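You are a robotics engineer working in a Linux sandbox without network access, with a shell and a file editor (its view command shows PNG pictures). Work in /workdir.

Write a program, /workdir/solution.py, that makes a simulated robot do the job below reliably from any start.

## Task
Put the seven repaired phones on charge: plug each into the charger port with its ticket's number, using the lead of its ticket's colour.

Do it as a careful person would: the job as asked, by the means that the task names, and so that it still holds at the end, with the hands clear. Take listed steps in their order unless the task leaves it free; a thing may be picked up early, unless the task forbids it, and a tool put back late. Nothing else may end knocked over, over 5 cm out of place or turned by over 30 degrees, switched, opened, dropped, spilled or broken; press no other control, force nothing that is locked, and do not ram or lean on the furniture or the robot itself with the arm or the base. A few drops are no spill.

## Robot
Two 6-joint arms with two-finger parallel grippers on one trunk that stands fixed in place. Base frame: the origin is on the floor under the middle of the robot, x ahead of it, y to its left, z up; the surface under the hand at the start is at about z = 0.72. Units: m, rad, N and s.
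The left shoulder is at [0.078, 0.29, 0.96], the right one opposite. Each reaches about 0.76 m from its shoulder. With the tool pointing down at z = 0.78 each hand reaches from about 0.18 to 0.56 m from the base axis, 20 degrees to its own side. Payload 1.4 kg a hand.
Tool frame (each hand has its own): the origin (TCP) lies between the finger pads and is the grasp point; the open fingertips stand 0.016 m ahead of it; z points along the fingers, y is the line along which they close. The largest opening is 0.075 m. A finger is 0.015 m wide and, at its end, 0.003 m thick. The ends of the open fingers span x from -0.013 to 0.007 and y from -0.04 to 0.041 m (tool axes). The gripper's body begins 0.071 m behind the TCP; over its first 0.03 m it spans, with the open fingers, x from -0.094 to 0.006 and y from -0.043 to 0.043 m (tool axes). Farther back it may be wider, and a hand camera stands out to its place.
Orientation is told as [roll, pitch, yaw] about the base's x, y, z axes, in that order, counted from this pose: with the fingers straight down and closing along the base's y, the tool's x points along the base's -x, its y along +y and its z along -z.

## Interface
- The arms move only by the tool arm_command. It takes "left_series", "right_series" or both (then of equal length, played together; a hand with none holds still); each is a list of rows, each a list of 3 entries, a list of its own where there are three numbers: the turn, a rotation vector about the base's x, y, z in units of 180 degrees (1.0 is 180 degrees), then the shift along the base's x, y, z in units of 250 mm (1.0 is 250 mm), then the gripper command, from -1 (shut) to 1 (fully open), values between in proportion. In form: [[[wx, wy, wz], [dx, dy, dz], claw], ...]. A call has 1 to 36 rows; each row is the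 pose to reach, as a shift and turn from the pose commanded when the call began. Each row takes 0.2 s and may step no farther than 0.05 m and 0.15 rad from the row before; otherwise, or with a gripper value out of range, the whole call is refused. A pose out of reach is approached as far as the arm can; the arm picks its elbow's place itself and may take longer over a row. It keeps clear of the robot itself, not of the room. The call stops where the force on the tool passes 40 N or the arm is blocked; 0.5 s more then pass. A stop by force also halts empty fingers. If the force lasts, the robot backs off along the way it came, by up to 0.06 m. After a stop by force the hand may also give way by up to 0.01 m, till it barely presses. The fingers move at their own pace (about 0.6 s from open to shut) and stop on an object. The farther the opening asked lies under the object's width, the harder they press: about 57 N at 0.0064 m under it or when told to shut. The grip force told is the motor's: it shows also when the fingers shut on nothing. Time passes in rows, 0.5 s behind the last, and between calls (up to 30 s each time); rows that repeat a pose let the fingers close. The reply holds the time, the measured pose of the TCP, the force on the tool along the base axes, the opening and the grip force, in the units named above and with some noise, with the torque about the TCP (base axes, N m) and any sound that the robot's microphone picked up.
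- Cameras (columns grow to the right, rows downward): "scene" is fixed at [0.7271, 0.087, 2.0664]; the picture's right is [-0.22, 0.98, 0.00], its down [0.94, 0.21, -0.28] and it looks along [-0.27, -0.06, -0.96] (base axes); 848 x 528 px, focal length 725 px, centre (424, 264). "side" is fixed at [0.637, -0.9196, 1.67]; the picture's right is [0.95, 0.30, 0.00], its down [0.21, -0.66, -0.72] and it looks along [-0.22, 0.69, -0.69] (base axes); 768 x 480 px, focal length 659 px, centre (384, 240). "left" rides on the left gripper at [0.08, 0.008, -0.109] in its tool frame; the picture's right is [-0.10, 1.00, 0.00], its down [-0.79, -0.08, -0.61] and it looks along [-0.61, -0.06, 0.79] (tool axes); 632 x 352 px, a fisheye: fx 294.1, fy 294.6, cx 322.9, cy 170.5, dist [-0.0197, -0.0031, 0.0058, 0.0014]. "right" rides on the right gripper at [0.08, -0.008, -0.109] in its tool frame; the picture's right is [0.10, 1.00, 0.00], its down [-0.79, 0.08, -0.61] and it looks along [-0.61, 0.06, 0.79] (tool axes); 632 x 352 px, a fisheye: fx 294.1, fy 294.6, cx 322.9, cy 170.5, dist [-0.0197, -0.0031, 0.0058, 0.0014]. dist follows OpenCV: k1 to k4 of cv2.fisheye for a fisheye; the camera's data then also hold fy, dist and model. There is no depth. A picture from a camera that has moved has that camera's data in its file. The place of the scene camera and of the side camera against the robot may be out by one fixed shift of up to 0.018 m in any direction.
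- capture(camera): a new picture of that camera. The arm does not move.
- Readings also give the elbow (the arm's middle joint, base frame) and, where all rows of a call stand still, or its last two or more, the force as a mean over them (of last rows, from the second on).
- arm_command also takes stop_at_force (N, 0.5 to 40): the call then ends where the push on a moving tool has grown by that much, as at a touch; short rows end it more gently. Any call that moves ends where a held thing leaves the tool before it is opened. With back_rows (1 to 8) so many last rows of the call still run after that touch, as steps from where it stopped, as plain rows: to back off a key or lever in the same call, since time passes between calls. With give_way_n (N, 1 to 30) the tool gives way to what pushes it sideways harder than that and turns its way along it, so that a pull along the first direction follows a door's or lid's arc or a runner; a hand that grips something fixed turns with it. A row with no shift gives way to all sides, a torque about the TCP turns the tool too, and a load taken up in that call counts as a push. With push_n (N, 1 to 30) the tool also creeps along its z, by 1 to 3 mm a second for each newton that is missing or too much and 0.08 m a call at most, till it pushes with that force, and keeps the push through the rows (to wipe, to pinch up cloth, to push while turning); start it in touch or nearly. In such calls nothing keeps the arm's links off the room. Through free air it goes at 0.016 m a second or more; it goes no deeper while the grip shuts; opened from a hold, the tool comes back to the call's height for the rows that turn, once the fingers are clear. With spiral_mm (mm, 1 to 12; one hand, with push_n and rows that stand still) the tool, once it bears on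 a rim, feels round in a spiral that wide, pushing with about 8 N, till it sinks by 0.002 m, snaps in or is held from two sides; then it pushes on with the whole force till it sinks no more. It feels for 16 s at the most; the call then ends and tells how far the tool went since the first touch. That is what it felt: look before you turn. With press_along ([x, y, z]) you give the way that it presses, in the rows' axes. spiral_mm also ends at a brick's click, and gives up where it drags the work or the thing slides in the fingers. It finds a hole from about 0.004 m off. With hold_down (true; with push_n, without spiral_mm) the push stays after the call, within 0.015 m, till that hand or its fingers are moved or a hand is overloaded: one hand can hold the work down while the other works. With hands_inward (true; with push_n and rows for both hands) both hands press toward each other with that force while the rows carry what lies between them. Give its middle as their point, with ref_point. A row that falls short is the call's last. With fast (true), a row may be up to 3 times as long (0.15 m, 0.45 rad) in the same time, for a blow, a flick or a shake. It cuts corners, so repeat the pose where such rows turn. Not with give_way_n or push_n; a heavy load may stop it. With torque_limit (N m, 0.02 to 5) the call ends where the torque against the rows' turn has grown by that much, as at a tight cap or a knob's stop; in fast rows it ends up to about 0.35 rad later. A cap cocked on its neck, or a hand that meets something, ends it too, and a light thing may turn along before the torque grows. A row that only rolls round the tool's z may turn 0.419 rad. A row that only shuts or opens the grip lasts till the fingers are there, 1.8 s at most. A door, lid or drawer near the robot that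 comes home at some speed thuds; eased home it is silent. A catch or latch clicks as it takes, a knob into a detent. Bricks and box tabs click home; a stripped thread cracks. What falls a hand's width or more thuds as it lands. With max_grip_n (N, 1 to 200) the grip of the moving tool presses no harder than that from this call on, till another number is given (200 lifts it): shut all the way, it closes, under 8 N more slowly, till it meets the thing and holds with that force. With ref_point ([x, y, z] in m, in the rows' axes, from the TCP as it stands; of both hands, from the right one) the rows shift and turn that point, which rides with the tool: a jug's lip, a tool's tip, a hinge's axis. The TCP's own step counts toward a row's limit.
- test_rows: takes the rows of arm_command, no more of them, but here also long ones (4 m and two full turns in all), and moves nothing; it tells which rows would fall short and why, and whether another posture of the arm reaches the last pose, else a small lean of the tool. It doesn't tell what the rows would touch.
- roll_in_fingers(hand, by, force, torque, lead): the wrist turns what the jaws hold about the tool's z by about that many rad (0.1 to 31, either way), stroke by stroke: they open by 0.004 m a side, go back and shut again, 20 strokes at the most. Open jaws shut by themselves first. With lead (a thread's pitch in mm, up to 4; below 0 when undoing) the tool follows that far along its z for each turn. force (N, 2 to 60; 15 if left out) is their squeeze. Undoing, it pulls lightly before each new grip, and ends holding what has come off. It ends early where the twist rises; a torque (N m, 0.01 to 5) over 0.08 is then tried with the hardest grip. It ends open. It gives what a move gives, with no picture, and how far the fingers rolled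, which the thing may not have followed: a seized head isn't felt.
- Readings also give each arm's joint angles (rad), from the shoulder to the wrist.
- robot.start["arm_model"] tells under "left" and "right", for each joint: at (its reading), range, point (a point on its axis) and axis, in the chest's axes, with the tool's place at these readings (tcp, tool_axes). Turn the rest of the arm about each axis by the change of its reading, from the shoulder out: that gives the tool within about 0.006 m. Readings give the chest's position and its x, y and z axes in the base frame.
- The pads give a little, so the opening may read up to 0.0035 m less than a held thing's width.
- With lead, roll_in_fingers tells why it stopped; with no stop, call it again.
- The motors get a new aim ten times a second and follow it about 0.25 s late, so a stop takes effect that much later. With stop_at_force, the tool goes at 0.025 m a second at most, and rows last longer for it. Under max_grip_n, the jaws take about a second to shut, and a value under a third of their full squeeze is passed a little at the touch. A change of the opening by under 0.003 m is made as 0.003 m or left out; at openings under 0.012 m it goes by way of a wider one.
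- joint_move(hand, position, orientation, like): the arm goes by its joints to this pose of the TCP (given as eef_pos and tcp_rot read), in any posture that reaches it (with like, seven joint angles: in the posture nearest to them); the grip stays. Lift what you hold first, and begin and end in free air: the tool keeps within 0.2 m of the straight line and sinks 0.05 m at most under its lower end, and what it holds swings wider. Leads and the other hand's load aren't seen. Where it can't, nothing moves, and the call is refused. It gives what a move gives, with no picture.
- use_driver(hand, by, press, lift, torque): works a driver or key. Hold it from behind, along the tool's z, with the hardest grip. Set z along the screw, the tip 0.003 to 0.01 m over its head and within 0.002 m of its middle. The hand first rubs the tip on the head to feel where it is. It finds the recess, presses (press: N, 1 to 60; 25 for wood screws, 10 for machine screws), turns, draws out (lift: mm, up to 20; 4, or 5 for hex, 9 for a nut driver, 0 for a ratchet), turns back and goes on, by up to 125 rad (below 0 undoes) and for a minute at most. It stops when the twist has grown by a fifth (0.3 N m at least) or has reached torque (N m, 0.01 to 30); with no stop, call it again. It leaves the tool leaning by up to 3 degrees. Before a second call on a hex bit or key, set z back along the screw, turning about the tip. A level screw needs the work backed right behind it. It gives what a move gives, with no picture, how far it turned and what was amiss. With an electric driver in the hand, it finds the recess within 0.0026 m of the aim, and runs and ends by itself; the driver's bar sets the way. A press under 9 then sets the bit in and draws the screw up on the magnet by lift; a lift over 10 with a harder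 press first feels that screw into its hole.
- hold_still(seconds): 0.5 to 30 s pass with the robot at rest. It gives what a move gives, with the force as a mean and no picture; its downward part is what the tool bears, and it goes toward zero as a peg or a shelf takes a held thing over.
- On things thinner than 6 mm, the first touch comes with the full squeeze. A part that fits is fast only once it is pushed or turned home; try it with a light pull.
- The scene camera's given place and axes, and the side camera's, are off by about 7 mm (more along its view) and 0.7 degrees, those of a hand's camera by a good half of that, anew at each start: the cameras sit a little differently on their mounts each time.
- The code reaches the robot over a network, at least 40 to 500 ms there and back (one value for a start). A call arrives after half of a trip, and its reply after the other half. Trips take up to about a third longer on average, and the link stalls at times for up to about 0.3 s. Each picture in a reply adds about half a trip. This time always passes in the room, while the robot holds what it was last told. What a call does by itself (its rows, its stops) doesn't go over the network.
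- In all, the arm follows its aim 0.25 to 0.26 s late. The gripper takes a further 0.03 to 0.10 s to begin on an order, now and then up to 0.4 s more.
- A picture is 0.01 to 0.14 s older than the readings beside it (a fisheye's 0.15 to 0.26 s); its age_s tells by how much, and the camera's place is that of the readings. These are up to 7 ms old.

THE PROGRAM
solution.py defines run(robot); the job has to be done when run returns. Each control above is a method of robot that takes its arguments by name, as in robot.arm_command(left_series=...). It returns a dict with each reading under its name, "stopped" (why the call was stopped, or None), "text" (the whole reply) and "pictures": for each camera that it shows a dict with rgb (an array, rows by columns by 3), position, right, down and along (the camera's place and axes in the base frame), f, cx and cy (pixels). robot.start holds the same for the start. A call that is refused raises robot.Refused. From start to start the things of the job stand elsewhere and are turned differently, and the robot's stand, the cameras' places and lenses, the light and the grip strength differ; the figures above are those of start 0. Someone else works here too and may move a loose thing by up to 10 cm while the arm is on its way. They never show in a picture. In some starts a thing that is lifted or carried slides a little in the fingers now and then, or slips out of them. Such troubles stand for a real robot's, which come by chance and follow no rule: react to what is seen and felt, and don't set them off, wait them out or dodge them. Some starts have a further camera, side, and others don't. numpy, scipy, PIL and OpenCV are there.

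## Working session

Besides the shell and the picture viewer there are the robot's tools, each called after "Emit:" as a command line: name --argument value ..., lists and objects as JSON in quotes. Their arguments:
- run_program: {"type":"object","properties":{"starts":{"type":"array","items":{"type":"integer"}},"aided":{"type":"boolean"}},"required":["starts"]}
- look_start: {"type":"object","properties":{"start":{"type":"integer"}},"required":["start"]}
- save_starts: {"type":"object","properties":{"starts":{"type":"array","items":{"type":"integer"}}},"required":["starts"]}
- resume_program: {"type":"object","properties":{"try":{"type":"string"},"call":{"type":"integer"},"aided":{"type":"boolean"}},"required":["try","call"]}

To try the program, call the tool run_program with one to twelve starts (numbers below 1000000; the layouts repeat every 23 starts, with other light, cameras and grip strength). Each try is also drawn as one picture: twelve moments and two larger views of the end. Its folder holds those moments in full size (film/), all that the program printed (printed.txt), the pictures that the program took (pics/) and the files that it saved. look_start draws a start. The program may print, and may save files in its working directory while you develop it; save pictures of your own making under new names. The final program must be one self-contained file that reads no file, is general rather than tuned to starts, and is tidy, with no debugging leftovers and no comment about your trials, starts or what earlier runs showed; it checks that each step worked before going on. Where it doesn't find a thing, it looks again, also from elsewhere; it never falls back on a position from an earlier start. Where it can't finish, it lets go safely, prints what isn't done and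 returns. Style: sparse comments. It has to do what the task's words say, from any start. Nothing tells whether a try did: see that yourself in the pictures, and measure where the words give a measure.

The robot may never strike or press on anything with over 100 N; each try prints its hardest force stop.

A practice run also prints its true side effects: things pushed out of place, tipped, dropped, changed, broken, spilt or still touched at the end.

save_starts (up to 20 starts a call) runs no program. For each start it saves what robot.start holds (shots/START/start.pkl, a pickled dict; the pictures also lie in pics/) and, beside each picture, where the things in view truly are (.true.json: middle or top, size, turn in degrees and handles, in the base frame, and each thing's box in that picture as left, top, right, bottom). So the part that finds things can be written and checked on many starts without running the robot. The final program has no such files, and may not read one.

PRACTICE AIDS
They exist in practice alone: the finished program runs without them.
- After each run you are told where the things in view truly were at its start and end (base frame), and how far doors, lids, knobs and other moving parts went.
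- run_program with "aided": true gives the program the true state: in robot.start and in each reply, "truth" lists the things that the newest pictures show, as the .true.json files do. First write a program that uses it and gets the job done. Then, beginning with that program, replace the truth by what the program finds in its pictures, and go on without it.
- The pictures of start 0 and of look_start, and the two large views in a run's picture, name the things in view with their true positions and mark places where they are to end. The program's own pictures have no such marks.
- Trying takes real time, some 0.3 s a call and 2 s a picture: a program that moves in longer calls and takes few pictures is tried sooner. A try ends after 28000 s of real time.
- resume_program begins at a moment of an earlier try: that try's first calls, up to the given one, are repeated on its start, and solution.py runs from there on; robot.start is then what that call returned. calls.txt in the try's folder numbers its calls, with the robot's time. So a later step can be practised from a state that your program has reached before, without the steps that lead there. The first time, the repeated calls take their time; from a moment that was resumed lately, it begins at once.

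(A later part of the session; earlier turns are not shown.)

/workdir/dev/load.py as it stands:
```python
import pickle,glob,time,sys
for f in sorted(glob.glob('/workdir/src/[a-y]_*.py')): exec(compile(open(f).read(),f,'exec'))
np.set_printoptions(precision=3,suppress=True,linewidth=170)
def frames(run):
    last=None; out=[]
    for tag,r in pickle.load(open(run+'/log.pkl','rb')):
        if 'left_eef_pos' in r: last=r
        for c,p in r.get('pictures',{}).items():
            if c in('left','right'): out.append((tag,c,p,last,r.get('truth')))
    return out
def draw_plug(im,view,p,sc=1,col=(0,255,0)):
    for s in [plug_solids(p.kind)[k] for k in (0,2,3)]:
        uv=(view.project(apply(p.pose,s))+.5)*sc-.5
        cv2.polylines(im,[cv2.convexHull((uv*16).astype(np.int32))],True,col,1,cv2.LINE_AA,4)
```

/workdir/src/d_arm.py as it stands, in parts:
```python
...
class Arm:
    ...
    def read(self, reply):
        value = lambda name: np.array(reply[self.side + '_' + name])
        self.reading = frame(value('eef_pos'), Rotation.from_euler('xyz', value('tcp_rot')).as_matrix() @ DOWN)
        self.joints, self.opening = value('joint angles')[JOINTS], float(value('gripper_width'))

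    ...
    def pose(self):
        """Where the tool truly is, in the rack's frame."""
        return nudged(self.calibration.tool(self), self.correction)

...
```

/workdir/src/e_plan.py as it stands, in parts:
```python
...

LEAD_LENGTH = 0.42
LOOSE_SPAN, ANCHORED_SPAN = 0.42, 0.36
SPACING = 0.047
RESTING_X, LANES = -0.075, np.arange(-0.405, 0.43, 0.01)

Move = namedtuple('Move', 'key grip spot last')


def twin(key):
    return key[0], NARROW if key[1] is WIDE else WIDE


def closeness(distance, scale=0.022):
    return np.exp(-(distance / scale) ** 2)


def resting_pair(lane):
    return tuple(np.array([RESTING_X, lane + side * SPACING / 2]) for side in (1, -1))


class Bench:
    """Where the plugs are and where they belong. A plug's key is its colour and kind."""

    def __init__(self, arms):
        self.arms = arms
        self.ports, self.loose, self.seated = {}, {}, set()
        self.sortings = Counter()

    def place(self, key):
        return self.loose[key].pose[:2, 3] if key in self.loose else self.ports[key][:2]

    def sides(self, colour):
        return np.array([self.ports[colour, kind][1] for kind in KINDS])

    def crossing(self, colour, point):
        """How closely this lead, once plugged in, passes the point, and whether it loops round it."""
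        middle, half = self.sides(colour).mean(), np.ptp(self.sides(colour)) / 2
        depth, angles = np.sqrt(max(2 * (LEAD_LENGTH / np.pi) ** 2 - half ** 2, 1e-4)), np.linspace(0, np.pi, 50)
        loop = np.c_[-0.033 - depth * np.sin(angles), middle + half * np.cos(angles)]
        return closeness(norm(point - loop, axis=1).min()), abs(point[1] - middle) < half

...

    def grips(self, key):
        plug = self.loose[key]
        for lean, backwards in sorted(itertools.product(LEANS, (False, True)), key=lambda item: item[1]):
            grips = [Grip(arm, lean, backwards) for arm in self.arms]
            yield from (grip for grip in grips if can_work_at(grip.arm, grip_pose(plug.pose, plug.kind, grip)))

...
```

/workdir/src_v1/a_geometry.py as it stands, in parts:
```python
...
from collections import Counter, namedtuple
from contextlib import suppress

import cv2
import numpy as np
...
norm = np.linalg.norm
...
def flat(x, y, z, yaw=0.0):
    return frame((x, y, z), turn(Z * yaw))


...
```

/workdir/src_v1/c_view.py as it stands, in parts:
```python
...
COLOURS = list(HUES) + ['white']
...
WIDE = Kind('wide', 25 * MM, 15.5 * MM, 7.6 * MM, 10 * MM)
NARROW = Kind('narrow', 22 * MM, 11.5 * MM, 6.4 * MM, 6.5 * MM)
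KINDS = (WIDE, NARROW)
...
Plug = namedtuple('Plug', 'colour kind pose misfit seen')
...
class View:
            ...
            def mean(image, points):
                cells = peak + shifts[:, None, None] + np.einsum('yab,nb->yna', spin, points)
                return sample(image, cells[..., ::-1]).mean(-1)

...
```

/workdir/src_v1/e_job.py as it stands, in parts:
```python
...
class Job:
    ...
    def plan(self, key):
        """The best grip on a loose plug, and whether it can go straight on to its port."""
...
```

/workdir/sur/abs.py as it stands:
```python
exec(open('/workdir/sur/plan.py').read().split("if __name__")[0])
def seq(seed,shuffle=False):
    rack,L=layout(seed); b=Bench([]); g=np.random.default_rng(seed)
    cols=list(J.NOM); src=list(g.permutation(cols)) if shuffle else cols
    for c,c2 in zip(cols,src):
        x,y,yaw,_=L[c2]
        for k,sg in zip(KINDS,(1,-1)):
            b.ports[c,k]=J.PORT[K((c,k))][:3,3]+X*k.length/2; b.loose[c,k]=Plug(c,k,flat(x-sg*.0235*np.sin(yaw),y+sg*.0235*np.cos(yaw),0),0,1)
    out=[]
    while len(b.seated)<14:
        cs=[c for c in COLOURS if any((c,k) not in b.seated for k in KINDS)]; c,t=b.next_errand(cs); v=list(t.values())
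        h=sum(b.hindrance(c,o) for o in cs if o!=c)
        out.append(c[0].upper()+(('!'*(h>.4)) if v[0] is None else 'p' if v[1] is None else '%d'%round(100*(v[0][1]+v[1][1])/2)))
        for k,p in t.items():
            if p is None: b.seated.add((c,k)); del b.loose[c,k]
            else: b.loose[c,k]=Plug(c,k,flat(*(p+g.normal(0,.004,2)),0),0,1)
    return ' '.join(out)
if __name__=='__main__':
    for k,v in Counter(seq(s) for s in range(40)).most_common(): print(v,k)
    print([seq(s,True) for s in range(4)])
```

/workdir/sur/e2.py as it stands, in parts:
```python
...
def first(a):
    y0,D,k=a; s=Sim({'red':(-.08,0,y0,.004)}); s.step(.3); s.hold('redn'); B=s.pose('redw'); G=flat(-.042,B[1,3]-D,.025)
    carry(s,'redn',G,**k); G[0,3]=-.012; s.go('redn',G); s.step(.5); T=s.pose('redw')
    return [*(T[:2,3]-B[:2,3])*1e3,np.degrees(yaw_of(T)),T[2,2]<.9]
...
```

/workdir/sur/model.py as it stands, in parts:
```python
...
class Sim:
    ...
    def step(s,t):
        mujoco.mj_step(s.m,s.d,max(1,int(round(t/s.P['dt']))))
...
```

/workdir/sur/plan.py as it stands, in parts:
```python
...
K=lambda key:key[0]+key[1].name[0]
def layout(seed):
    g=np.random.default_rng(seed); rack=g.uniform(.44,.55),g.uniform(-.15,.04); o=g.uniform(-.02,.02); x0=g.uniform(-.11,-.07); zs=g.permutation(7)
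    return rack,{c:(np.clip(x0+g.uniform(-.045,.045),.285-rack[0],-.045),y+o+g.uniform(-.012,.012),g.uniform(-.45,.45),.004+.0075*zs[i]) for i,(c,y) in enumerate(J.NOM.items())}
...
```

```bash
cd /workdir; cat sur/plan.py; cat sur/job.py; cat sur/h2.py; cat sur/model.py
```

```text
# the real planner on my cable model
import sys,os; exec(open('/workdir/dev/load.py').read())
sys.path.insert(0,'/workdir/sur'); import job as J, model as M
START=pickle.load(open('/workdir/shots/0/start.pkl','rb'))
class R: start=START
K=lambda key:key[0]+key[1].name[0]
def layout(seed):
    g=np.random.default_rng(seed); rack=g.uniform(.44,.55),g.uniform(-.15,.04); o=g.uniform(-.02,.02); x0=g.uniform(-.11,-.07); zs=g.permutation(7)
    return rack,{c:(np.clip(x0+g.uniform(-.045,.045),.285-rack[0],-.045),y+o+g.uniform(-.012,.012),g.uniform(-.45,.45),.004+.0075*zs[i]) for i,(c,y) in enumerate(J.NOM.items())}
class W(J.World):
    def __init__(s,seed):
        s.rack,L=layout(seed); M.Sim.__init__(s,L,M.PAR); s.step(1.); s.log=[]; s.film=[]; s.stat=Counter()
        cal=Calibration(); cal.state[:2]=s.rack; s.b=b=Bench([Arm(R,side,cal) for side in SIDES])
        for c in J.NOM:
            for k in KINDS: b.ports[c,k]=J.PORT[K((c,k))][:3,3]+X*k.length/2
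    def see(s):
        for key in s.b.ports:
            if key not in s.b.seated:
                T=s.pose(K(key)); s.b.loose[key]=Plug(*key,flat(*T[:2,3],key[1].height/2,heading(T)),0,1)
    def clutter(s,pose,xs,ys,ignore):
        q=s.points(ignore+'w'); own=norm(q[:,None]-s.line(ignore)[None],axis=2).min(1)<.02; q=apply(inv(pose),q[~own&(q[:,2]<.03)])/MM
        return ((q[:,0]>xs[0])&(q[:,0]<xs[-1])&(abs(q[:,1])<ys[-1])).sum()*4.4*4/(np.ptp(xs)*np.ptp(ys))
    def do(s,mv):
        b=s.b; key=mv.key; k=K(key); arm=mv.grip.arm; f=s.faults(k); f=[x for x in f if x!='reach']
        for x in f: s.stat[x]+=1
        s.stat['picks']+=1; s.stat['bad']+=bool(set(f)-{'flipn','flipw'})
        plug=b.loose[key]; held=plug._replace(pose=inv(grip_pose(plug.pose,key[1],mv.grip))@plug.pose)
        if mv.spot is None: G=shifted(J.PORT[k],-.03*X)
        else: G=clearest(b.resting_spots(arm,held,mv.spot),arm,held,s.clutter)
        s.log.append(k[0].upper()+k[-1]+('' if mv.spot is None else '%d'%(G[1,3]*100))+arm.side[0]+(':'+','.join(f) if f else ''))
        Fl=np.diag([1,-1,-1,1.]) if s.pose(k)[2,2]<0 else np.eye(4); s.hold(k)
        s.go(k,*[p@Fl for p in arch(plug.pose,G,b.place(twin(key)),twin(key) in b.seated,0 if mv.spot is None else .03)+[G]],speed=.18)
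        if mv.spot is None: s.go(k,J.PORT[k]@Fl); s.fixed.add(k); b.seated.add(key); del b.loose[key]; s.step(.2)
        else: s.step(.2); s.hold(k,False); s.step(.4)
        s.film.append(s.draw(.003,s.log[-1])); s.see()
    def run(s):
        b=s.b; s.see(); s.film.append(s.draw(.003))
        while len(b.seated)<14 and s.stat['picks']<40:
            colour,targets=b.next_errand([c for c in COLOURS if any((c,k) not in b.seated for k in KINDS)])
            targets={k:t for k,t in targets.items() if (colour,k) not in b.seated}
            while targets and s.stat['picks']<40:
                mv=b.next_move(colour,targets)
                if mv is None: s.log.append(colour+':STUCK'); s.stat['stuck']+=1; return
                s.do(mv)
                if mv.last: del targets[mv.key[1]]
        s.stat['hook']=int(sum(v>1.5 for v in s.peak.values()))
def one(seed):
    w=W(seed)
    try: w.run()
    except Trouble as e: w.log.append('TROUBLE:%s'%e); w.stat['stuck']+=1
    cv2.imwrite('/workdir/v/s%d.png'%seed,J.tile(w.film,4))
    print(seed,'(%.2f %.2f)'%w.rack,' '.join(w.log),{k:round(float(v)) for k,v in w.peak.items() if v>1.5} or '',flush=True); return w.stat
if __name__=='__main__':
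    from multiprocessing import Pool
    with Pool(2) as p: S=p.map(one,range(int(sys.argv[1]),int(sys.argv[2])),1)
    print(dict(sum(S,Counter())))
import sys,time; sys.path.insert(0,'/workdir/sur'); from model import *
from collections import Counter
NOM=dict(red=.385,blue=.275,green=.155,orange=.05,white=-.06,yellow=-.168,purple=-.28)
PORT={}
for c,n,y in zip('green red white purple yellow blue orange'.split(),(1,3,2,5,4,7,6),(.402,.320,.239,.157,-.157,-.239,-.320)):
    PORT[c+'w']=flat(-.0125,(4-n)*.028,.0313); PORT[c+'n']=flat(-.012,y,.0251)
C={c[0].upper():c for c in NOM}
def layout(seed):
    g=np.random.default_rng(seed); o=g.uniform(-.025,.025); x0=g.uniform(-.115,-.065); zs=g.permutation(7)
    return {c:(min(x0+g.uniform(-.04,.04),-.042),y+o+g.uniform(-.012,.012),g.uniform(-.42,.42),.004+.0075*zs[i]) for i,(c,y) in enumerate(NOM.items())}
yaw_of=lambda T:np.arctan2(T[1,0],T[0,0])
other=lambda k:k[:-1]+'wn'[k[-1]=='w']
def dense(L,n=5): return np.vstack([L[:-1]*(1-t)+L[1:]*t for t in np.arange(n)/n])
class World(Sim):
    def __init__(s,seed,**P):
        super().__init__(layout(seed),dict(PAR,**P)); s.step(1.); s.log=[]; s.film=[]; s.stat=Counter()
    def points(s,but):
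        out=[]
        for c in s.cols:
            L=s.line(c)
            out.append(dense(L if c!=but[:-1] else L[3:] if but[-1]=='w' else L[:-3]))
            for e in 'wn':
                if c+e!=but:
                    a,b,h,sh=KIND[e]; T=s.pose(c+e); out.append(np.array([(x,y,0) for x in np.linspace(-a/2-.008,a/2+sh,8) for y in(-b/2+.002,b/2-.002)])@T[:3,:3].T+T[:3,3])
        return np.vstack(out)
    def near(s,key,T,xs,half):
        q=s.points(key); q=q[q[:,2]<.07]; q=(q-T[:3,3])@flat(0,0,0,yaw_of(T))[:3,:3]
        return ((q[:,0]>xs[0])&(q[:,0]<xs[1])&(abs(q[:,1])<half)).any()
    def faults(s,key):
        T=s.pose(key); a,b,h,sh=KIND[key[-1]]; f=[]
        if T[2,2]<-.5: f.append('flip'+key[-1])
        if abs(T[2,2])<.975 or T[2,3]>h/2+.003: f.append('tilt')
        if s.near(key,T,(-a/2-.001,-a/2+.016),b/2+.009): f.append('block')
        if T[0,3]>-.025 or T[0,3]<-.19 or abs(yaw_of(T))>1.9: f.append('reach')
        return f
    def carry(s,key,G,top=.18,R=.33,low=.045,gain=1.3,rigid=.37):
        f=s.faults(key); s.log.append(key[0].upper()+key[-1]+(':'+','.join(f) if f else ''))
        for x in f: s.stat[x]+=1
        s.stat['picks']+=1; s.stat['bad']+=bool(set(f)-{'flipn'})
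        s.hold(key); A=s.pose(key); O=s.pose(other(key))[:3,3]; D=np.linalg.norm(G[:2,3]-A[:2,3]); fixed=other(key) in s.fixed
        h=np.clip(gain*D,low,.30 if fixed else top); path=[]; ya,yg=yaw_of(A),yaw_of(G); Fl=np.diag([1,-1,-1,1.]) if A[2,2]<0 else np.eye(4)
        for t in np.linspace(0,1,13):
            p=A[:3,3]*(1-t)+G[:3,3]*t; d=np.linalg.norm(p[:2]-O[:2]); r=rigid if fixed else R
            path.append(flat(p[0],p[1],max(low,min(h,np.sqrt(max(r*r-d*d,0)))),ya*(1-t)+yg*t)@Fl)
        s.go(key,*path,G@Fl); return Fl
    def plug(s,key,**k):
        G=PORT[key].copy(); G[0,3]-=.03; Fl=s.carry(key,G,**k); s.go(key,PORT[key]@Fl); s.fixed.add(key); s.step(.3); s.film.append(s.draw(.003,s.log[-1]))
    def free_spot(s,key,y,span=.36,x0=-.085,ry=.08,yaw=0):
        q=s.points(key); own=np.linalg.norm(q[:,None]-s.line(key[:-1])[None],axis=2).min(1)<.012; q=q[~own]; O=s.pose(other(key))[:3,3]; best=None
        for x in np.arange(-.15,-.05,.01):
            for yy in np.arange(y-ry,y+ry+.001,.01):
                if np.hypot(x-O[0],yy-O[1])>span: continue
                d=np.linalg.norm(q[:,:2]-[x,yy],axis=1).min(); c=-min(d,.035)*10+abs(yy-y)+.5*abs(x-x0)
                if best is None or c<best[0]: best=c,x,yy
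        return flat(best[1],best[2],KIND[key[-1]][2]/2+.0003,yaw) if best else flat(x0,O[1]+np.sign(y-O[1])*span,.004,yaw)
    def put(s,key,y,ry=.05,span=.36,**k):
        s.carry(key,s.free_spot(key,y,span,ry=ry),**k); s.step(.2); s.hold(key,False); s.step(.5); s.film.append(s.draw(.003,s.log[-1]))
    def script(s,text,**k):
        for w in text.split():
            key=C[w[0]]+w[1]
            s.put(key,float(w[2:]),**k) if w[2:] else s.plug(key,**k)
        s.stat['hook']=sum(v>1.5 for v in s.peak.values())
def tile(ims,cols):
    ims=list(ims)
    while len(ims)%cols: ims.append(ims[0]*0)
    return np.vstack([np.hstack(ims[k:k+cols]) for k in range(0,len(ims),cols)])
def one(a):
    seed,text,k=a; w=World(seed); w.script(text,**k); return w.stat,[l for l in w.log if ':' in l],round(max(w.peak.values()),1)
def many(text,n=12,**k):
    from multiprocessing import Pool
    with Pool(2) as p: R=p.map(one,[(s,text,k) for s in range(n)])
    tot=sum((r[0] for r in R),Counter()); print(text,k); print('  clean',sum(not(r[0]['bad'] or r[0]['hook']) for r in R),'/',n,dict(tot)); print('  ',dict(Counter(l.split(':')[0] for r in R for l in r[1] if not l.endswith(':flipn'))),'peak',[float(r[2]) for r in R],flush=True)
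if __name__=='__main__':
    t=time.time(); w=World(int(sys.argv[1])); w.film.append(w.draw(.003)); w.script(sys.argv[2]); print(w.log,dict(w.stat),{k:round(v,1) for k,v in w.peak.items() if v>.5},time.time()-t); cv2.imwrite('/workdir/v/a.png',tile(w.film,4))
exec(open('/workdir/sur/plan.py').read().split("if __name__")[0])
def scripted(text):
    def nxt(b,colours):
        w=text.split()[b.sortings['n']]; b.sortings['n']+=1; c=J.C[w[0]]
        t=(None,None) if len(w)==1 else (resting_pair(b.sides(c)[1]+SPACING/2)[0],None) if w[1]=='p' else (np.array([RESTING_X,b.sides(c)[1]-.042]),None) if w[1]=='q' else (None,np.array([RESTING_X,b.sides(c)[0]+.047])) if w[1]=='c' else resting_pair(float(w[1:]))
        return c,dict(zip(KINDS,t))
    Bench.next_errand=nxt
if __name__=='__main__':
    scripted(sys.argv[3])
    from multiprocessing import Pool
    with Pool(2) as p: S=p.map(one,range(int(sys.argv[1]),int(sys.argv[2])),1)
    print(dict(sum(S,Counter())))
# my own rough cable model (rack frame) for comparing carrying strategies
import numpy as np, mujoco, cv2
from scipy.interpolate import CubicSpline
from scipy.spatial.transform import Rotation as Rot
KIND={'w':(.025,.0155,.0076,.010),'n':(.022,.0115,.0064,.0065)}
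BGR=dict(green=(40,140,40),red=(30,30,200),white=(245,245,245),purple=(180,50,130),yellow=(30,210,240),blue=(200,90,30),orange=(20,120,240))
PAR=dict(N=20,rad=.0019,rho=.02,EI=2e-4,mw=.004,mn=.0025,mu=.6,damp=.04,dt=.004,end=6)
def rest_shape(N):
    half=np.array([(-.0215,.0235),(-.045,.0235),(-.085,.027),(-.13,.037),(-.172,.040),(-.204,.028),(-.218,0)])
    p=np.vstack([half,half[-2::-1]*[1,-1]]); s=np.r_[0,np.cumsum(np.linalg.norm(np.diff(p,axis=0),axis=1))]
    q=CubicSpline(s,p)(np.linspace(0,s[-1],800)); s=np.r_[0,np.cumsum(np.linalg.norm(np.diff(q,axis=0),axis=1))]
    t=np.linspace(0,s[-1],N+1); return np.c_[np.interp(t,s,q[:,0]),np.interp(t,s,q[:,1]),0*t],s[-1]/N
F=lambda v:' '.join('%.6g'%x for x in v)
def plug_xml(c,k,at,P):
    L,W,H,S=KIND[k]; m=P['m'+k]; at=np.array(at)
    return (f'<geom name="{c}{k}" type="box" pos="{F(at)}" size="{L/2} {W/2} {H/2}" mass="{m*.8}"/>'
            f'<geom type="box" pos="{F(at+[L/2+S/2,0,0])}" size="{S/2} {.36*W} {.25*H}" mass="{m*.2}"/><geom type="capsule" fromto="{F(at-[L/2,0,0])} {F(at-[L/2+.007,0,0])}" size=".003" mass="1e-4"/><site name="{c}{k}" pos="{F(at)}"/>')
def build(leads,P=PAR):
    pts,l=rest_shape(P['N']); k=P['EI']/l; body=''; eq=''; exc=''
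    for c,(x,y,yaw,z) in leads.items():
        o=np.array([0,.0235,0]); s=f'<body name="{c}w" pos="{F(Rot.from_euler("z",yaw).apply(o)+[x,y,z])}" euler="0 0 {yaw}"><freejoint/>'+plug_xml(c,'w',(0,0,0),P)
        for i in range(P['N']):
            kk=k*(P['end'] if i==0 else 1)
            s+=f'<body name="{c}{i}" pos="{F(pts[i]-o)}"><joint type="ball" stiffness="{kk}" damping="{kk*P["damp"]}" armature="1e-6"/><geom type="capsule" fromto="0 0 0 {F(pts[i+1]-pts[i])}" size="{P["rad"]}" mass="{P["rho"]*l}"/>'; o=pts[i]
        s+=f'<body name="{c}n" pos="{F(pts[-1]-o)}"><joint type="ball" stiffness="{P["end"]*k}" damping="{P["end"]*k*P["damp"]}" armature="1e-6"/>'+plug_xml(c,'n',(.0205,0,0),P)+'</body>'*(P['N']+2)
        body+=s
        for e in 'wn':
            body+=f'<body name="m{c}{e}" mocap="true"><site name="m{c}{e}"/></body>'
            eq+=f'<weld name="{c}{e}" site1="m{c}{e}" site2="{c}{e}" active="false" solref="0.008 1" solimp=".9999 .9999 .001" torquescale="1"/>'
    fing=''.join(f'<body name="f{i}" mocap="true" pos="0 0 1"><geom type="mesh" mesh="finger{i}" contype="2" conaffinity="1" friction=".4"/></body>' for i in(0,1))
    V=np.array([(5.45,0,13.9),(5.45,2.86,13.9),(-5.7,0,13.9),(-5.7,2.86,13.9),(5.7,7.6,-13.7),(6,20,-45),(6,0,-45),(-22,0,-5),(-52,2,-38),(-22,4,-5)])*1e-3
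    mesh=''.join(f'<mesh name="finger{i}" vertex="{F((V*[1,s,1]).ravel())}"/>' for i,s in enumerate((1,-1)))
    xml=f'''<mujoco><compiler angle="radian"/><option timestep="{P['dt']}" integrator="implicitfast" solver="Newton" iterations="30" tolerance="1e-8" jacobian="sparse" cone="elliptic" impratio="3"/>
    <default><geom friction="{P['mu']}" solref=".008 1" solimp=".95 .99 .0005" condim="3" contype="1" conaffinity="1"/></default><asset>{mesh}</asset>
    <worldbody><geom type="plane" size="2 2 .1"/><geom type="box" pos=".0843 0 .0392" size=".0643 .1073 .0191"/><geom type="box" pos=".085 .041 .01" size=".071 .4065 .01"/>
    <geom type="box" pos=".08 .28 .025" size=".07 .16 .005"/><geom type="box" pos=".08 -.24 .025" size=".07 .12 .005"/>{body}{fing}</worldbody><equality>{eq}</equality></mujoco>'''
    return mujoco.MjModel.from_xml_string(xml)
class Sim:
    def __init__(s,leads,P=PAR):
        s.P=P; s.m=build(leads,P); s.d=mujoco.MjData(s.m); s.cols=list(leads); mujoco.mj_forward(s.m,s.d); s.peak={}; s.fixed=set()
    def step(s,t):
        mujoco.mj_step(s.m,s.d,max(1,int(round(t/s.P['dt']))))
    def pose(s,key):
        st=s.d.site(key); T=np.eye(4); T[:3,:3]=st.xmat.reshape(3,3); T[:3,3]=st.xpos; return T
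    def mocap(s,name,T):
        i=s.m.body(name).mocapid[0]; s.d.mocap_pos[i]=T[:3,3]; s.d.mocap_quat[i]=np.roll(Rot.from_matrix(T[:3,:3]).as_quat(),1)
    def hold(s,key,on=True):
        if on: s.mocap('m'+key,s.pose(key))
        s.d.eq_active[s.m.equality(key).id]=on
    def line(s,c): return np.array([s.d.body(f'{c}{i}').xpos for i in range(s.P['N'])]+[s.d.body(c+'n').xpos])
    def force(s,key):
        d=s.d; rows=np.nonzero((d.efc_type==0)&(d.efc_id==s.m.equality(key).id))[0]
        return d.efc_force[rows[:3]] if len(rows) else np.zeros(3)
    def go(s,key,*goals,speed=.15):
        i=s.m.body('m'+key).mocapid[0]
        for G in goals:
            p=s.d.mocap_pos[i].copy(); R=Rot.from_quat(np.roll(s.d.mocap_quat[i],-1)); w=(Rot.from_matrix(G[:3,:3])*R.inv()).as_rotvec()
            n=int(max(np.linalg.norm(G[:3,3]-p)/speed,np.linalg.norm(w)/.8)/.008)+1
            for k in range(1,n+1):
                s.d.mocap_pos[i]=p+(G[:3,3]-p)*k/n; s.d.mocap_quat[i]=np.roll((Rot.from_rotvec(w*k/n)*R).as_quat(),1); s.step(.008)
                if k%10==0:
                    for f in s.fixed: s.peak[f]=max(s.peak.get(f,0),abs(s.force(f)[0]))
    def draw(s,cell=.002,text='',xr=(-.30,.02),yr=(-.48,.52)):
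        im=np.full((int((xr[1]-xr[0])/cell),int((yr[1]-yr[0])/cell),3),(95,115,130),np.uint8); U=lambda p:(np.c_[(yr[1]-p[:,1]),(xr[1]-p[:,0])]/cell*16).astype(np.int32)
        im[:int(xr[1]/cell)]=50; items=[]
        for c in s.cols:
            L=s.line(c); items+=[((L[i,2]+L[i+1,2])/2,c,L[i:i+2],0) for i in range(len(L)-1)]
            for e in 'wn':
                T=s.pose(c+e); a,b,h,sh=KIND[e]; B=np.array([(x*a/2,y*b/2,z*h/2) for x in(1,-1) for y in(1,-1) for z in(1,-1)])
                items.append((T[2,3],c,B@T[:3,:3].T+T[:3,3],1+(T[2,2]<.8)))
        for z,c,p,box in sorted(items,key=lambda i:i[0]):
            if box:
                cv2.fillConvexPoly(im,cv2.convexHull(U(p)),BGR[c],cv2.LINE_AA,4)
                if box==2: cv2.polylines(im,[cv2.convexHull(U(p))],True,(0,0,0),1,cv2.LINE_AA,4)
            else: cv2.polylines(im,[U(p)],False,BGR[c],max(1,int(round(.003/cell))),cv2.LINE_AA,4)
        cv2.putText(im,text,(3,im.shape[0]-5),0,.45,(255,255,255),1); return im
def flat(x,y,z,yaw=0):
    T=np.eye(4); T[:3,:3]=Rot.from_euler('z',yaw).as_matrix(); T[:3,3]=x,y,z; return T
```

```bash
cd /workdir; export OMP_NUM_THREADS=1; sed -i "s/'!'\*(h>.4)/'!'*bool(h>.4)/" sur/abs.py; cat dev/load.py; time python3 sur/abs.py
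```

```text
import pickle,glob,time,sys
for f in sorted(glob.glob('/workdir/src/[a-y]_*.py')): exec(compile(open(f).read(),f,'exec'))
np.set_printoptions(precision=3,suppress=True,linewidth=170)
def frames(run):
    last=None; out=[]
    for tag,r in pickle.load(open(run+'/log.pkl','rb')):
        if 'left_eef_pos' in r: last=r
        for c,p in r.get('pictures',{}).items():
            if c in('left','right'): out.append((tag,c,p,last,r.get('truth')))
    return out
def draw_plug(im,view,p,sc=1,col=(0,255,0)):
    for s in [plug_solids(p.kind)[k] for k in (0,2,3)]:
        uv=(view.project(apply(p.pose,s))+.5)*sc-.5
        cv2.polylines(im,[cv2.convexHull((uv*16).astype(np.int32))],True,col,1,cv2.LINE_AA,4)
4 P-34 P-27 B-38 Rp Gp Wp Y B! W! P! O R G
2 P-34 P-28 B-40 Rp Gp Wp Y B G! W! P! O R
2 P-34 P-27 B-38 Rp Gp Wp Y B! G! W! P! O R
1 P-36 P-29 Rp Gp B21 Y-40 B-19 W! B Y! G! R! P! O
1 Rp P-36 P-29 Y-40 B-19 Wp B Y! Gp G! W! R! P! O
1 P-32 P-26 B-38 Rp Gp Wp Y B-8 B! W! P! O R G
1 P-31 P-24 B-36 Rp Wp Y B-8 Gp B! W! P! O R G
1 P-34 P-27 B-38 Rp Wp Y B! Gp W! G! P! O R
1 P-36 P-28 B-38 Rp Wp Y B! Gp W! G! R! P! O
1 Rp Gp P-36 P-28 B16 Wp Y B! G! W! P! O R
1 P-34 P-26 B-38 Rp Wp Y B! Gp W! G! P! O R
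1 P-34 P-26 B-38 Rp Gp Wp Y B! W! P! O R G
1 Rp P-34 P-28 Y-38 B-15 Wp B Y! Gp W! G! R! P! O
1 P-32 P-26 B-36 Rp Wp Y B-8 Gp B! W! P! O R G
1 P-36 P-29 B-40 Rp Gp Wp Y B G! W! R! P! O
1 P-36 P-28 Rp Gp B16 Wp Y-12 Y! B W! G! R! P! O
1 P-34 P-28 B-40 Rp Wp Y B Gp G! W! R! P! O
1 P-36 P-29 B-40 Rp Gp Wp Y B G! W! P! O R
1 P-34 P-27 Rp Gp B16 Wp Y B! G! W! P! O R
1 Rp P-36 P-30 Y-40 Bp Wp B Y Gp W! G! R! O! P
1 P-34 P-26 B-38 Rp Gp Wp Y B-8 B! W! P! O R G
1 Rp Gp P-36 P-29 B16 Wp Y-11 Bp W! Y! B G! R! P! O
1 Rp P-36 P-29 Gp B16 Wp Y B G! W! R! P! O
1 P-36 P-29 R43 R37 B-40 Wp Y B Gp O! P W R G
1 Rp Gp P-36 P-29 B16 Wp Y! B G! W! R! P! O
1 Rp P-36 P-30 Gp B16 Wp Y-12 Bp Y! B W! G! O! P R
1 P-32 P-26 B-38 Rp Gp Wp Y G! B! W! R! P! O
1 P-36 P-28 Y-38 B-16 Rp Wp B! Y! Gp W! G! P! O R
1 P-34 P-28 B-40 Rp Wp Y B Gp G! P! O W R
1 P-36 P-28 B-38 Rp Wp Y B Gp G! W! R! P! O
1 P-36 P-30 Y-40 Bp Rp Gp Wp B Y! W! G! O! P R
1 P-31 P-24 B-36 Rp Gp Wp Y B-8 B! W! P! O R G
1 Rp Gp P-38 P-31 B16 Wp Y-11 Bp W! G! Y! B O! P R
1 P-34 P-26 B-36 Rp Gp Wp Y B-8 B! W! G! P! O R
1 P-36 P-29 Rp Gp B16 Wp Y B G! W! P! O R
['Op W-40 B O Y-15 Gp Y P34 P26 Rp P W R G', 'Y-36 Y-29 B-40 Gp Wp P W R G Bp B! Y! O', 'B-34 B-26 Y-36 Gp P22 Rp B Y-16 Op P16 Wp Y P W O R G', 'B-32 B-26 O-38 Wp R-8 P-17 Gp P17 Rp Y P W B O R G']
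real	0m10.511s
user	0m10.378s
sys	0m0.087s
```

```bash
cd /workdir; export OMP_NUM_THREADS=1; python3 - <<'E'
import re
s=open('src/e_plan.py').read()
a=s.index("LEAD_LENGTH = 0.42"); b=s.index("    def grips(self, key):")
new='''LEAD_LENGTH = 0.42
LOOSE_SPAN, ANCHORED_SPAN = 0.42, 0.36
SPACING = 0.047
RESTING_X, LANES = -0.075, np.arange(-0.40, 0.43, 0.02)

Move = namedtuple('Move', 'key grip spot last')


def twin(key):
    return key[0], NARROW if key[1] is WIDE else WIDE


def closeness(distance, scale=0.022):
    return np.exp(-(distance / scale) ** 2)


def resting_pair(lane):
    return (RESTING_X, lane + SPACING / 2), (RESTING_X, lane - SPACING / 2)


class Lie(namedtuple('Lie', 'ports spots')):
    """How a lead lies: for each end the y of its port, and its spot on the table or None if it's plugged in."""

    @property
    def done(self):
        return not any(self.spots)

    @property
    def ys(self):
        return [spot[1] if spot else port for spot, port in zip(self.spots, self.ports)]

    @cache
    def covers(self, spot):
        """The harm to a plug on this spot, which the plugged-in lead may lie across or loop round."""
        middle, half = np.mean(self.ports), np.ptp(self.ports) / 2
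        depth, angles = np.sqrt(max(2 * (LEAD_LENGTH / np.pi) ** 2 - half ** 2, 1e-4)), np.linspace(0, np.pi, 50)
        loop = np.c_[-0.033 - depth * np.sin(angles), middle + half * np.cos(angles)]
        return closeness(norm(loop - spot, axis=1).min()) + 0.8 * (abs(spot[1] - middle) < half)

    @cache
    def crowds(self, lane):
        """How much this lead is in the way of laying another one down round y = lane."""
        if self.done:
            return sum(map(self.covers, resting_pair(lane)))
        return 3 * closeness(max(min(self.ys) - lane, lane - max(self.ys), SPACING / 2) - SPACING / 2, 0.028)

    @cache
    def effort(self, goal):
        """The cost of going on to another lie, which is high if the ends have to be laid down on the way."""
        ways = list(zip(self.ys, goal.ys))
        lengths = [abs(a - b) for a, b in ways]
        one_arm = all(any(low < min(way) and max(way) < high for low, high in RANGES.values()) for way in ways)
        direct = one_arm and min(lengths) < LOOSE_SPAN - SPACING
        return 0.1 * sum(map(bool, goal.spots)) + 0.1 * sum(lengths) + 1.5 * (not direct)

    def steps(self, others, may_sort):
        """Where this lead may go next, with the cost: into both ports, to its phone, or aside."""
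        done = self._replace(spots=(None, None))
        nested = sum(abs(other.ports[1]) < abs(self.ports[1]) for other in others if not other.done)
        harm = sum(done.covers(spot) for other in others for spot in other.spots if spot)
        yield self.effort(done) + harm + 0.01 * nested, done
        if may_sort and all(self.spots):
            home = self.ports[1] + SPACING / 2
            for lane in (home, *LANES):
                goal = self._replace(spots=(resting_pair(home)[0], None) if lane == home else resting_pair(lane))
                crowding = sum(other.crowds(lane) for other in others)
                if crowding < 0.3 or lane == home:
                    yield self.effort(goal) + crowding, goal


class Bench:
    """Where the plugs are and where they belong. A plug's key is its colour and kind."""

    def __init__(self, arms):
        self.arms = arms
        self.ports, self.loose, self.seated = {}, {}, set()
        self.sortings = Counter()

    def place(self, key):
        return self.loose[key].pose[:2, 3] if key in self.loose else self.ports[key][:2]

    def lie(self, colour):
        keys = [(colour, kind) for kind in KINDS]
        return Lie(tuple(self.ports[key][1] for key in keys),
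                   tuple(None if key in self.seated else tuple(self.place(key)) for key in keys))

    def next_errand(self, colours):
        """A lead and a target for each end, None being its port.

        A plugged-in lead would cover loose plugs that lie before its ports, so the leads are sorted first.
        This is the first step of the cheapest whole plan that a beam search finds."""
        beam = [(0, (), tuple(map(self.lie, COLOURS)))]
        left = lambda lies: [k for k, lie in enumerate(lies) if COLOURS[k] in colours and not lie.done]
        while left(beam[0][2]):
            plans = {lies: (cost, steps, lies) for cost, steps, lies in beam if not left(lies)}
            for cost, steps, lies in beam:
                for k in left(lies):
                    may_sort = self.sortings[COLOURS[k]] + sum(step[0] == k for step in steps) < 3
                    for price, lie in lies[k].steps(lies[:k] + lies[k + 1:], may_sort):
                        after = lies[:k] + (lie,) + lies[k + 1:]
                        if after not in plans or cost + price < plans[after][0]:
                            plans[after] = cost + price, steps + ((k, lie),), after
            beam = sorted(plans.values(), key=lambda plan: plan[0] + outlook(plan[2]))[:BEAM]
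        k, lie = beam[0][1][0]
        self.whole = beam[0]  #D
        self.sortings[COLOURS[k]] += not lie.done
        return COLOURS[k], {kind: spot for kind, spot in zip(KINDS, lie.spots) if (COLOURS[k], kind) not in self.seated}

'''
s=s[:a]+new+s[b:]
s=s.replace('''class Bench:''','''def outlook(lies):
    """A guess at what it costs to finish from here."""
    total = 0
    for lie in lies:
        done = lie._replace(spots=(None, None))
        if not lie.done:
            total += 0.1 + 0.3 * lie.effort(done) + 0.15 * sum(done.covers(spot) for other in lies if other is not lie for spot in other.spots if spot)
    return total


class Bench:''').replace("SPACING = 0.047\n","SPACING = 0.047\nBEAM = 60\n")
open('src/e_plan.py','w').write(s)
s=open('src/a_geometry.py').read()
s=s.replace("from contextlib import suppress\n","from contextlib import suppress\nfrom functools import cache\n")
open('src/a_geometry.py','w').write(s)
E
python3 --version
cat > sur/abs.py <<'E'
exec(open('/workdir/sur/plan.py').read().split("if __name__")[0])
def name(c,sp): return c[0].upper()+('' if sp[0] is None else 'p' if sp[1] is None else '%d'%round(100*(sp[0][1]+sp[1][1])/2))
def bench(seed,shuffle=False):
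    rack,L=layout(seed); b=Bench([]); g=np.random.default_rng(seed)
    cols=list(J.NOM); src=list(g.permutation(cols)) if shuffle else cols
    for c,c2 in zip(cols,src):
        x,y,yaw,_=L[c2]
        for k,sg in zip(KINDS,(1,-1)):
            b.ports[c,k]=J.PORT[K((c,k))][:3,3]+X*k.length/2; b.loose[c,k]=Plug(c,k,flat(x-sg*.0235*np.sin(yaw),y+sg*.0235*np.cos(yaw),0),0,1)
    return b
for seed in range(12):
    b=bench(seed,seed>9); t=time.time(); b.next_errand(COLOURS); print(seed,'%.2f'%b.whole[0],' '.join(name(COLOURS[k],l.spots) for k,l in b.whole[1]),'%.1fs'%(time.time()-t),flush=True)
E
time python3 sur/abs.py
```

```text
Python 3.13.15
0 2.98 P-40 Op B2 Wp Yp B G-2 W R G Y P O 0.9s
1 2.33 P-40 Op B4 R32 Gp W20 Y B W P R O G 1.0s
2 3.07 P-40 Op B6 Wp Y O B G P W R 0.9s
3 3.47 P-40 Op W6 Y O B Rp Gp W P R G 1.0s
4 3.49 P-40 Yp Op B6 Wp Y O B R6 Gp R P W G 1.1s
5 3.07 P-40 Op B6 Wp Y O B G P W R 0.9s
6 3.13 P-40 Op B6 Wp Y B R6 Gp R P W O G 1.0s
7 3.10 P-40 Op B6 Wp Y B R6 Gp R P W O G 1.2s
8 2.23 P-40 Op B4 R32 Gp W20 Y B W P R O G 1.1s
9 2.22 P-40 Op B4 R30 Gp W16 Y B W P R O G 1.1s
10 2.91 W-40 B-26 Y B O Pp Gp R30 P R W G 0.8s
11 4.27 G-40 B-6 W20 Y32 R42 W P Op B Y R O G 0.9s
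real	0m12.504s
user	0m12.308s
sys	0m0.088s
```

```bash
cd /workdir; export OMP_NUM_THREADS=1; sed -i "s|- SPACING / 2, 0.028)|- SPACING / 2, 0.017)|" src/e_plan.py; time python3 sur/abs.py
```

```text
0 1.74 Rp Gp P-40 Op P W B-10 B-40 Y O B R G 1.1s
1 1.51 P-40 Op Rp Gp B14 Wp Y O B P W R G 1.1s
2 1.52 P-40 Op B6 Wp Y O B Rp Gp P W R G 1.2s
3 1.53 P-40 Op B6 Wp Y O B Rp Gp P W R G 1.1s
4 1.52 P-40 Op B6 Wp Y O B Rp Gp P W R G 1.3s
5 1.52 P-40 Op B6 Wp Y O B Rp Gp P W R G 1.3s
6 1.51 P-40 Op B6 Wp Y O B Rp Gp P W R G 1.3s
7 1.52 P-40 Op B6 Wp Y O B Rp Gp P W R G 1.2s
8 1.53 P-40 Op B6 Wp Y O B Rp Gp P W R G 1.2s
9 1.51 P-40 Op B6 Wp Y O B Rp Gp P W R G 1.2s
10 2.78 W-40 B-24 Y B O Pp Gp Rp P R W G 1.0s
11 6.16 G-40 B-6 W20 R30 W B-8 P Op Bp B O Y40 Y40 Y40 G-40 G-40 Y R G 1.4s
real	0m14.912s
user	0m14.803s
sys	0m0.063s
```

```bash
cd /workdir; export OMP_NUM_THREADS=1; python3 - <<'E'
s=open('src/e_plan.py').read()
s=s.replace("if crowding < 0.3 or lane == home:","if lane == home or crowding < 0.3 and abs(lane - np.mean(self.ys)) > 0.05:")
s=s.replace("0.1 + 0.3 * lie.effort(done) + 0.15 * sum","0.1 + 0.4 * lie.effort(done) + 0.2 * sum").replace("BEAM = 60","BEAM = 150")
open('src/e_plan.py','w').write(s)
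E
sed -i 's/range(12)/range(16)/' sur/abs.py; time python3 sur/abs.py; (python3 sur/plan.py 0 16 > /tmp/plan1.txt 2>&1 &)
```

```text
0 1.73 Rp Gp Y-40 O-20 P W Op B-10 B Y R O G 2.1s
1 1.51 P-40 Op Rp Gp B16 Wp Y O B P W R G 2.4s
2 1.49 P-40 Op B8 Wp Y O B Rp Gp P W R G 2.6s
3 1.49 P-40 Op B8 Wp Y O B Rp Gp P W R G 2.6s
4 1.48 P-40 Op B8 Wp Y O B Rp Gp P W R G 2.5s
5 1.50 P-40 Op B8 Wp Y O B Rp Gp P W R G 2.5s
6 1.51 P-40 Op B6 Wp Y O B Rp Gp P W R G 2.4s
7 1.52 P-40 Op B6 Wp Y O B Rp Gp P W R G 2.6s
8 1.50 P-40 Op Rp Gp B16 Wp Y O B P W R G 2.5s
9 1.51 P-40 Op B6 Rp Gp Wp Y O B P W R G 2.0s
10 2.77 W-40 B-24 Y B O Pp Gp Rp P W R G 1.9s
11 4.57 G-40 B-8 R30 W P Op B Y R O G 2.2s
12 3.56 Y-40 O-10 R20 G30 P Gp R W Op B Y O G 2.8s
13 4.06 P-38 Y-2 G R W-10 W Y P O B 2.4s
14 1.81 P-40 B-14 R6 Op B Y W20 R30 W P R O G 2.4s
15 5.20 W-40 Y-30 Bp Pp G30 B Y O Gp Rp P W R G 2.4s
real	0m38.890s
user	0m38.811s
sys	0m0.068s
```

```bash
cd /workdir; ls runs; ls runs/015* | head -30; cat dev/sm.py dev/st.py dev/vn.py dev/raw.py dev/top2.py
```

```text
003_start0
004_start0
005_start0
006_start0
007_start0
008_start0
009_start0
010_start0
011_start0
011_start1
011_start10
011_start11
011_start2
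011_start3
011_start4
011_start5
011_start6
011_start7
011_start8
011_start9
012_start0
012_start10
012_start5
013_start0
014_start0
015_start0
015_start10
015_start5
016_start0
runs/015_start0:
calls.txt
film
film.png
notes.pkl
notes.txt
pics
printed.txt
solution.py

runs/015_start10:
calls.txt
film
film.png
notes.pkl
notes.txt
pics
printed.txt
solution.py

runs/015_start5:
calls.txt
film
film.png
notes.pkl
notes.txt
pics
printed.txt
solution.py
# compact story of a run: one line per advance
import sys,re
for run in sys.argv[1:]:
    print('#',run); cur=None
    def flush():
        if cur: print(cur['h'],'tries',cur['n'],' '.join(cur['x']))
    for l in open(run+'/notes.txt'):
        l=l.strip(); w=l.split()
        if w[1]=='==': flush(); cur=dict(h=' '.join([w[0]]+w[3:]).replace('False','F').replace('True','T'),n=0,x=[])
        elif cur is None: continue
        elif w[1]=='try': cur['n']+=1
        elif w[1]=='!!': cur['x'].append('!!%s %s'%(w[0],' '.join(w[5:])))
        elif w[1]=='STOP': cur['x'].append('STOP(%s %s)'%(w[0],' '.join(w[3:9])))
        elif w[1]=='heard:': cur['x'].append('<'+' '.join(w[2:])+'>')
        elif w[1]=='moved': cur['x'].append('moved')
        elif w[1]=='put': cur['x'].append('put'+re.sub(r'\s+',' ',l[l.index('['):l.index(']')+1]))
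        elif w[1]=='touchdown' and not l.split('(')[1].startswith('0,'): cur['x'].append('rake'+l.split('(')[1].split(',')[0])
    flush()
import sys,re
num=lambda l:[float(x) for x in re.findall(r'-?\d+\.?\d*(?:e-?\d+)?',l.split(' ',2)[2])]
for run in sys.argv[1:]:
    row=None
    for l in open(run+'/notes.txt'):
        w=l.split()
        if w[1]=='==':
            if row and 'touch' in row: print(row)
            row='%s %s%s %s'%(w[0],w[3][:3],w[4][0],w[5][0]); n=0
        elif w[1]=='held': v=num(l); row+=' h%.1f in%.1f'%(v[0],v[1])
        elif w[1]=='hold': v=num(l); row+=' sl%.1f m%.2f p%.1f m%.2f'%(v[3],v[4],v[6],v[7])
        elif w[1]=='touch': v=num(l); row+=' touch%.1f'%v[0]
        elif w[1]=='try': n+=1; v=num(l); last=v[3:6]; row+=' t%.1f,%.1f,%.1f'%tuple(last) if n<4 else ''
        elif w[1]=='push' and n<4: v=num(l); row+=' P%.1f'%v[1]
        elif w[1]=='seat' and 'seat' not in row: v=num(l); row+=' seat%.1f m%.2f'%(v[0],v[3])
    if 'touch' in row: print(row)
# vn.py run out scale cols w h calls...   : crops of looks round the fingertips with the model drawn in
import sys,json
exec(open('/workdir/dev/load.py').read())
def lens_of(run,side):
    j=json.load(open(run+'/pics/000_%s.json'%side)); j['rgb']=np.zeros((352,632,3),np.uint8); return Lens(j)
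def views_of(run):
    L={s:lens_of(run,s) for s in SIDES}; out={}
    for r in pickle.load(open(run+'/notes.pkl','rb')):
        if 'jpg' in r:
            r['rgb']=cv2.imdecode(r['jpg'],1); r['lens']=L[r['side']]; out[r['call']]=r
    return out
def view_of(r): return View(r['lens'],r['rgb'],r['pose'],finger_mask(r['lens'],r['mount'],r['opening']))
KN={'wide':WIDE,'narrow':NARROW}
def crop(r,sc,w,h,draw=True,at=None,gamma=.8):
    lens=r['lens']; c=lens.project(r['mount'],MM*np.array([-8,0,26.])) if at is None else at
    x0,y0=int(np.clip(c[0]-w/2,0,632-w)),int(np.clip(c[1]-h/2,0,352-h))
    im=cv2.resize(r['rgb'][y0:y0+h,x0:x0+w,::-1].copy(),None,fx=sc,fy=sc,interpolation=cv2.INTER_CUBIC)
    im=(255*(im/255.)**gamma).astype(np.uint8)
    P=lambda p:((lens.project(r['pose'],p)-[x0,y0]+.5)*sc-.5)
    if draw:
        if r['held']:
            tool=r['pose']@inv(r['mount']); k=KN[r['held'][1]]
            for s in [plug_solids(k)[i] for i in (1,3)]:
                cv2.polylines(im,[cv2.convexHull((P(apply(tool@r['held'][2],s))*16).astype(np.int32))],True,(255,0,255),1,cv2.LINE_AA,4)
        for k in range(7):
            for m,a,b in ((charger_port(k+1),6.75,2.87),(phone_port(k),4.3,1.2)):
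                cv2.polylines(im,[(P(m+MM*np.array([(0,a,b),(0,-a,b),(0,-a,-b),(0,a,-b)]))*16).astype(np.int32)],True,(0,255,0),1,cv2.LINE_AA,4)
    cv2.putText(im,str(r['call']),(3,14),0,.5,(0,255,255),1)
    return im
def tile(ims,cols):
    while len(ims)%cols: ims.append(ims[0]*0)
    return np.vstack([np.hstack(ims[k:k+cols]) for k in range(0,len(ims),cols)])
if __name__=='__main__':
    out,sc,cols,w,h=sys.argv[1],float(sys.argv[2]),int(sys.argv[3]),int(sys.argv[4]),int(sys.argv[5]); ims=[]
    for a in sys.argv[6:]:
        if a.startswith('runs'): V=views_of(a); continue
        ims.append(crop(V[int(a.rstrip('n'))],sc,w,h,not a.endswith('n')))
    cv2.imwrite(out,tile(ims,cols))
# raw.py out cols scale run calls... : whole looks, turned so that the rack is on top
import sys
exec(open('/workdir/dev/vn.py').read().split("if __name__")[0])
ims=[]
for a in sys.argv[4:]:
    if a.startswith('runs'): V=views_of(a); continue
    c=min(V,key=lambda k:abs(k-int(a))); im=cv2.resize(V[c]['rgb'][290::-1,-40:40:-1,::-1].copy(),None,fx=float(sys.argv[3]),fy=float(sys.argv[3]),interpolation=cv2.INTER_AREA)
    cv2.putText(im,str(c),(3,14),0,.5,(0,255,255),1); ims.append(im)
cv2.imwrite(sys.argv[1],tile(ims,int(sys.argv[2])))
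# top2.py out runs... : the survey's looks merged on the table plane
import sys
exec(open('/workdir/dev/vn.py').read().split("if __name__")[0])
def merged(rs,cell=1.0*MM,xr=(-.34,.03),yr=(-.42,.52)):
    x,y=np.meshgrid(np.arange(xr[1],xr[0],-cell),np.arange(yr[1],yr[0],-cell),indexing='ij'); P=np.dstack([x,y,0*x+.002])
    best=np.zeros(x.shape); im=np.zeros(x.shape+(3,),np.uint8)
    for r in rs:
        uv=r['lens'].project(r['pose'],P); ok=sample((~grown(finger_mask(r['lens'],r['mount'],r['opening']),4)).astype(np.float32),uv)>.99
        d=P-r['pose'][:3,3]; w=ok*abs(d[...,2])/norm(d,axis=2)**3
        m=w>best; im[m]=sample(r['rgb'][...,::-1].copy(),uv)[m]; best=np.maximum(best,w)
    return im
if __name__=='__main__':
    cv2.imwrite(sys.argv[1],np.vstack([merged(list(views_of(a).values())[:6]) for a in sys.argv[2:]]))
```

```bash
cd /workdir; python3 - <<'E'
import pickle,glob
for run in ['runs/015_start0','runs/015_start5','runs/015_start10','runs/014_start0','runs/016_start0']:
    try: L=pickle.load(open(run+'/notes.pkl','rb'))
    except Exception as e: print(run,e); continue
    T=[r for r in L if r.get('truth')]
    print(run,len(T))
    if not T: continue
    if run.endswith('015_start0'): print([t for t in T[3]['truth'] if 'plug' in str(t)][:2])
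    seen={}
    for r in T:
        for t in r['truth']:
            n=t.get('name','')
            if 'plug' in n:
                p=t.get('middle') or t.get('top') or t.get('pos'); y=[v for k,v in t.items() if 'turn' in k or 'yaw' in k]
                s=seen.setdefault(n,[]); v=(round(p[2],3),round(y[0]) if y else None)
                if p[2]<.76 and (not s or abs(s[-1][1][1]-v[1])>25): s.append((r['call'],v))
    for n,s in seen.items(): print('  ',n,s)
E
```

```text
runs/015_start0 188
[{'name': 'wide green plug', 'centre': [0.422, 0.114, 0.724], 'size': [0.016, 0.008, 0.044], 'yaw': -84.0, 'tilt': 90, 'foot_top_z': [0.72, 0.728]}, {'name': 'narrow green plug', 'centre': [0.404, 0.071, 0.723], 'size': [0.012, 0.007, 0.038], 'yaw': -79.0, 'tilt': 90, 'foot_top_z': [0.72, 0.727]}]Traceback (most recent call last):
  File "<stdin>", line 15, in <module>
TypeError: 'NoneType' object is not subscriptable
```

```bash
cd /workdir; python3 - <<'E'
import pickle,glob
for run in ['runs/015_start0','runs/015_start5','runs/015_start10','runs/014_start0','runs/016_start0']:
    try: L=pickle.load(open(run+'/notes.pkl','rb'))
    except Exception as e: print(run,e); continue
    T=[r for r in L if r.get('truth')]
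    print(run,len(T))
    seen={}
    for r in T:
        for t in r['truth']:
            n=t.get('name','')
            if 'plug' in n:
                p=t['centre']; s=seen.setdefault(n,[]); v=(round(p[2]*1000-720),round(t['yaw']),t.get('tilt'))
                if p[2]<.76 and (not s or abs(s[-1][1][1]-v[1])>40 or abs(s[-1][1][0]-v[0])>15): s.append((r['call'],v))
    for n,s in seen.items(): print('  ',n,' '.join('%d:%s'%(c,','.join(map(str,v))) for c,v in s))
E
cat /tmp/plan1.txt
```

```text
runs/015_start0 188
   wide green plug 7:4,-84,90 48:4,-4,90 94:34,-90,90 571:6,-59,82
   narrow green plug 7:3,-79,90 48:9,8,78 94:12,51,60 227:5,2,86
   wide red plug 7:4,-112,90 383:4,-24,90 478:15,-102,93 541:5,-165,86 571:34,-89,89
   narrow red plug 7:4,-98,86 367:5,-39,86 392:5,-89,84 541:32,-90,88
   wide white plug 7:4,-115,90 48:11,145,90
   narrow white plug 7:3,-119,90 48:4,97,89 255:10,170,62
   wide purple plug 7:4,-77,90 312:31,-90,89
   narrow purple plug 7:3,-77,90 312:3,-130,90 339:3,-40,90 349:30,-90,91
   wide yellow plug 7:4,-104,90 255:32,-90,90
   narrow yellow plug 7:3,-104,90 294:28,-91,93
runs/015_start5 110
   wide green plug 7:4,-81,90 69:4,-154,90 90:34,-91,91
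   narrow green plug 7:3,-81,90 69:29,-90,90
   wide red plug 7:4,-104,90 385:33,-90,90
   narrow red plug 7:3,-104,90 367:27,-91,90
   wide white plug 7:4,-68,90 110:4,-160,90 130:38,-91,90
   narrow white plug 7:3,-68,90 110:33,-90,90 320:5,-26,85
   wide purple plug 7:4,-84,90 167:33,-91,89
   narrow purple plug 7:3,-84,90 206:30,-90,86
   wide yellow plug 7:4,-72,90 189:4,-124,90 238:35,-91,90
   narrow yellow plug 7:3,-73,90 189:5,-155,85 276:30,-90,90
runs/015_start10 107
   wide green plug 7:4,-82,90 296:36,-90,91
   narrow green plug 7:3,-82,90
   wide red plug 7:4,-62,90 185:31,-89,90
   narrow red plug 7:3,-71,90 185:3,-18,90 207:29,-90,92
   wide white plug 7:5,-79,87 29:5,-157,87 51:38,-91,89
   narrow white plug 7:3,-80,90 29:32,-90,91
   wide purple plug 7:4,-104,90 319:33,-90,90
   narrow purple plug 7:3,-104,90 348:6,-38,78 358:32,-90,79
   wide yellow plug 7:4,-100,89 29:4,-163,90 77:38,-91,90
   narrow yellow plug 7:3,-108,90 29:3,-159,90 96:30,-90,90
runs/014_start0 0
runs/016_start0 15
   wide green plug 7:4,-84,90
   narrow green plug 7:3,-79,90
   wide red plug 7:4,-112,90
   narrow red plug 7:4,-98,86
   wide white plug 7:4,-115,90
   narrow white plug 7:3,-119,90
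   wide purple plug 7:4,-77,90 45:11,28,76
   narrow purple plug 7:3,-77,90
   wide yellow plug 7:4,-104,90
   narrow yellow plug 7:3,-104,90
```

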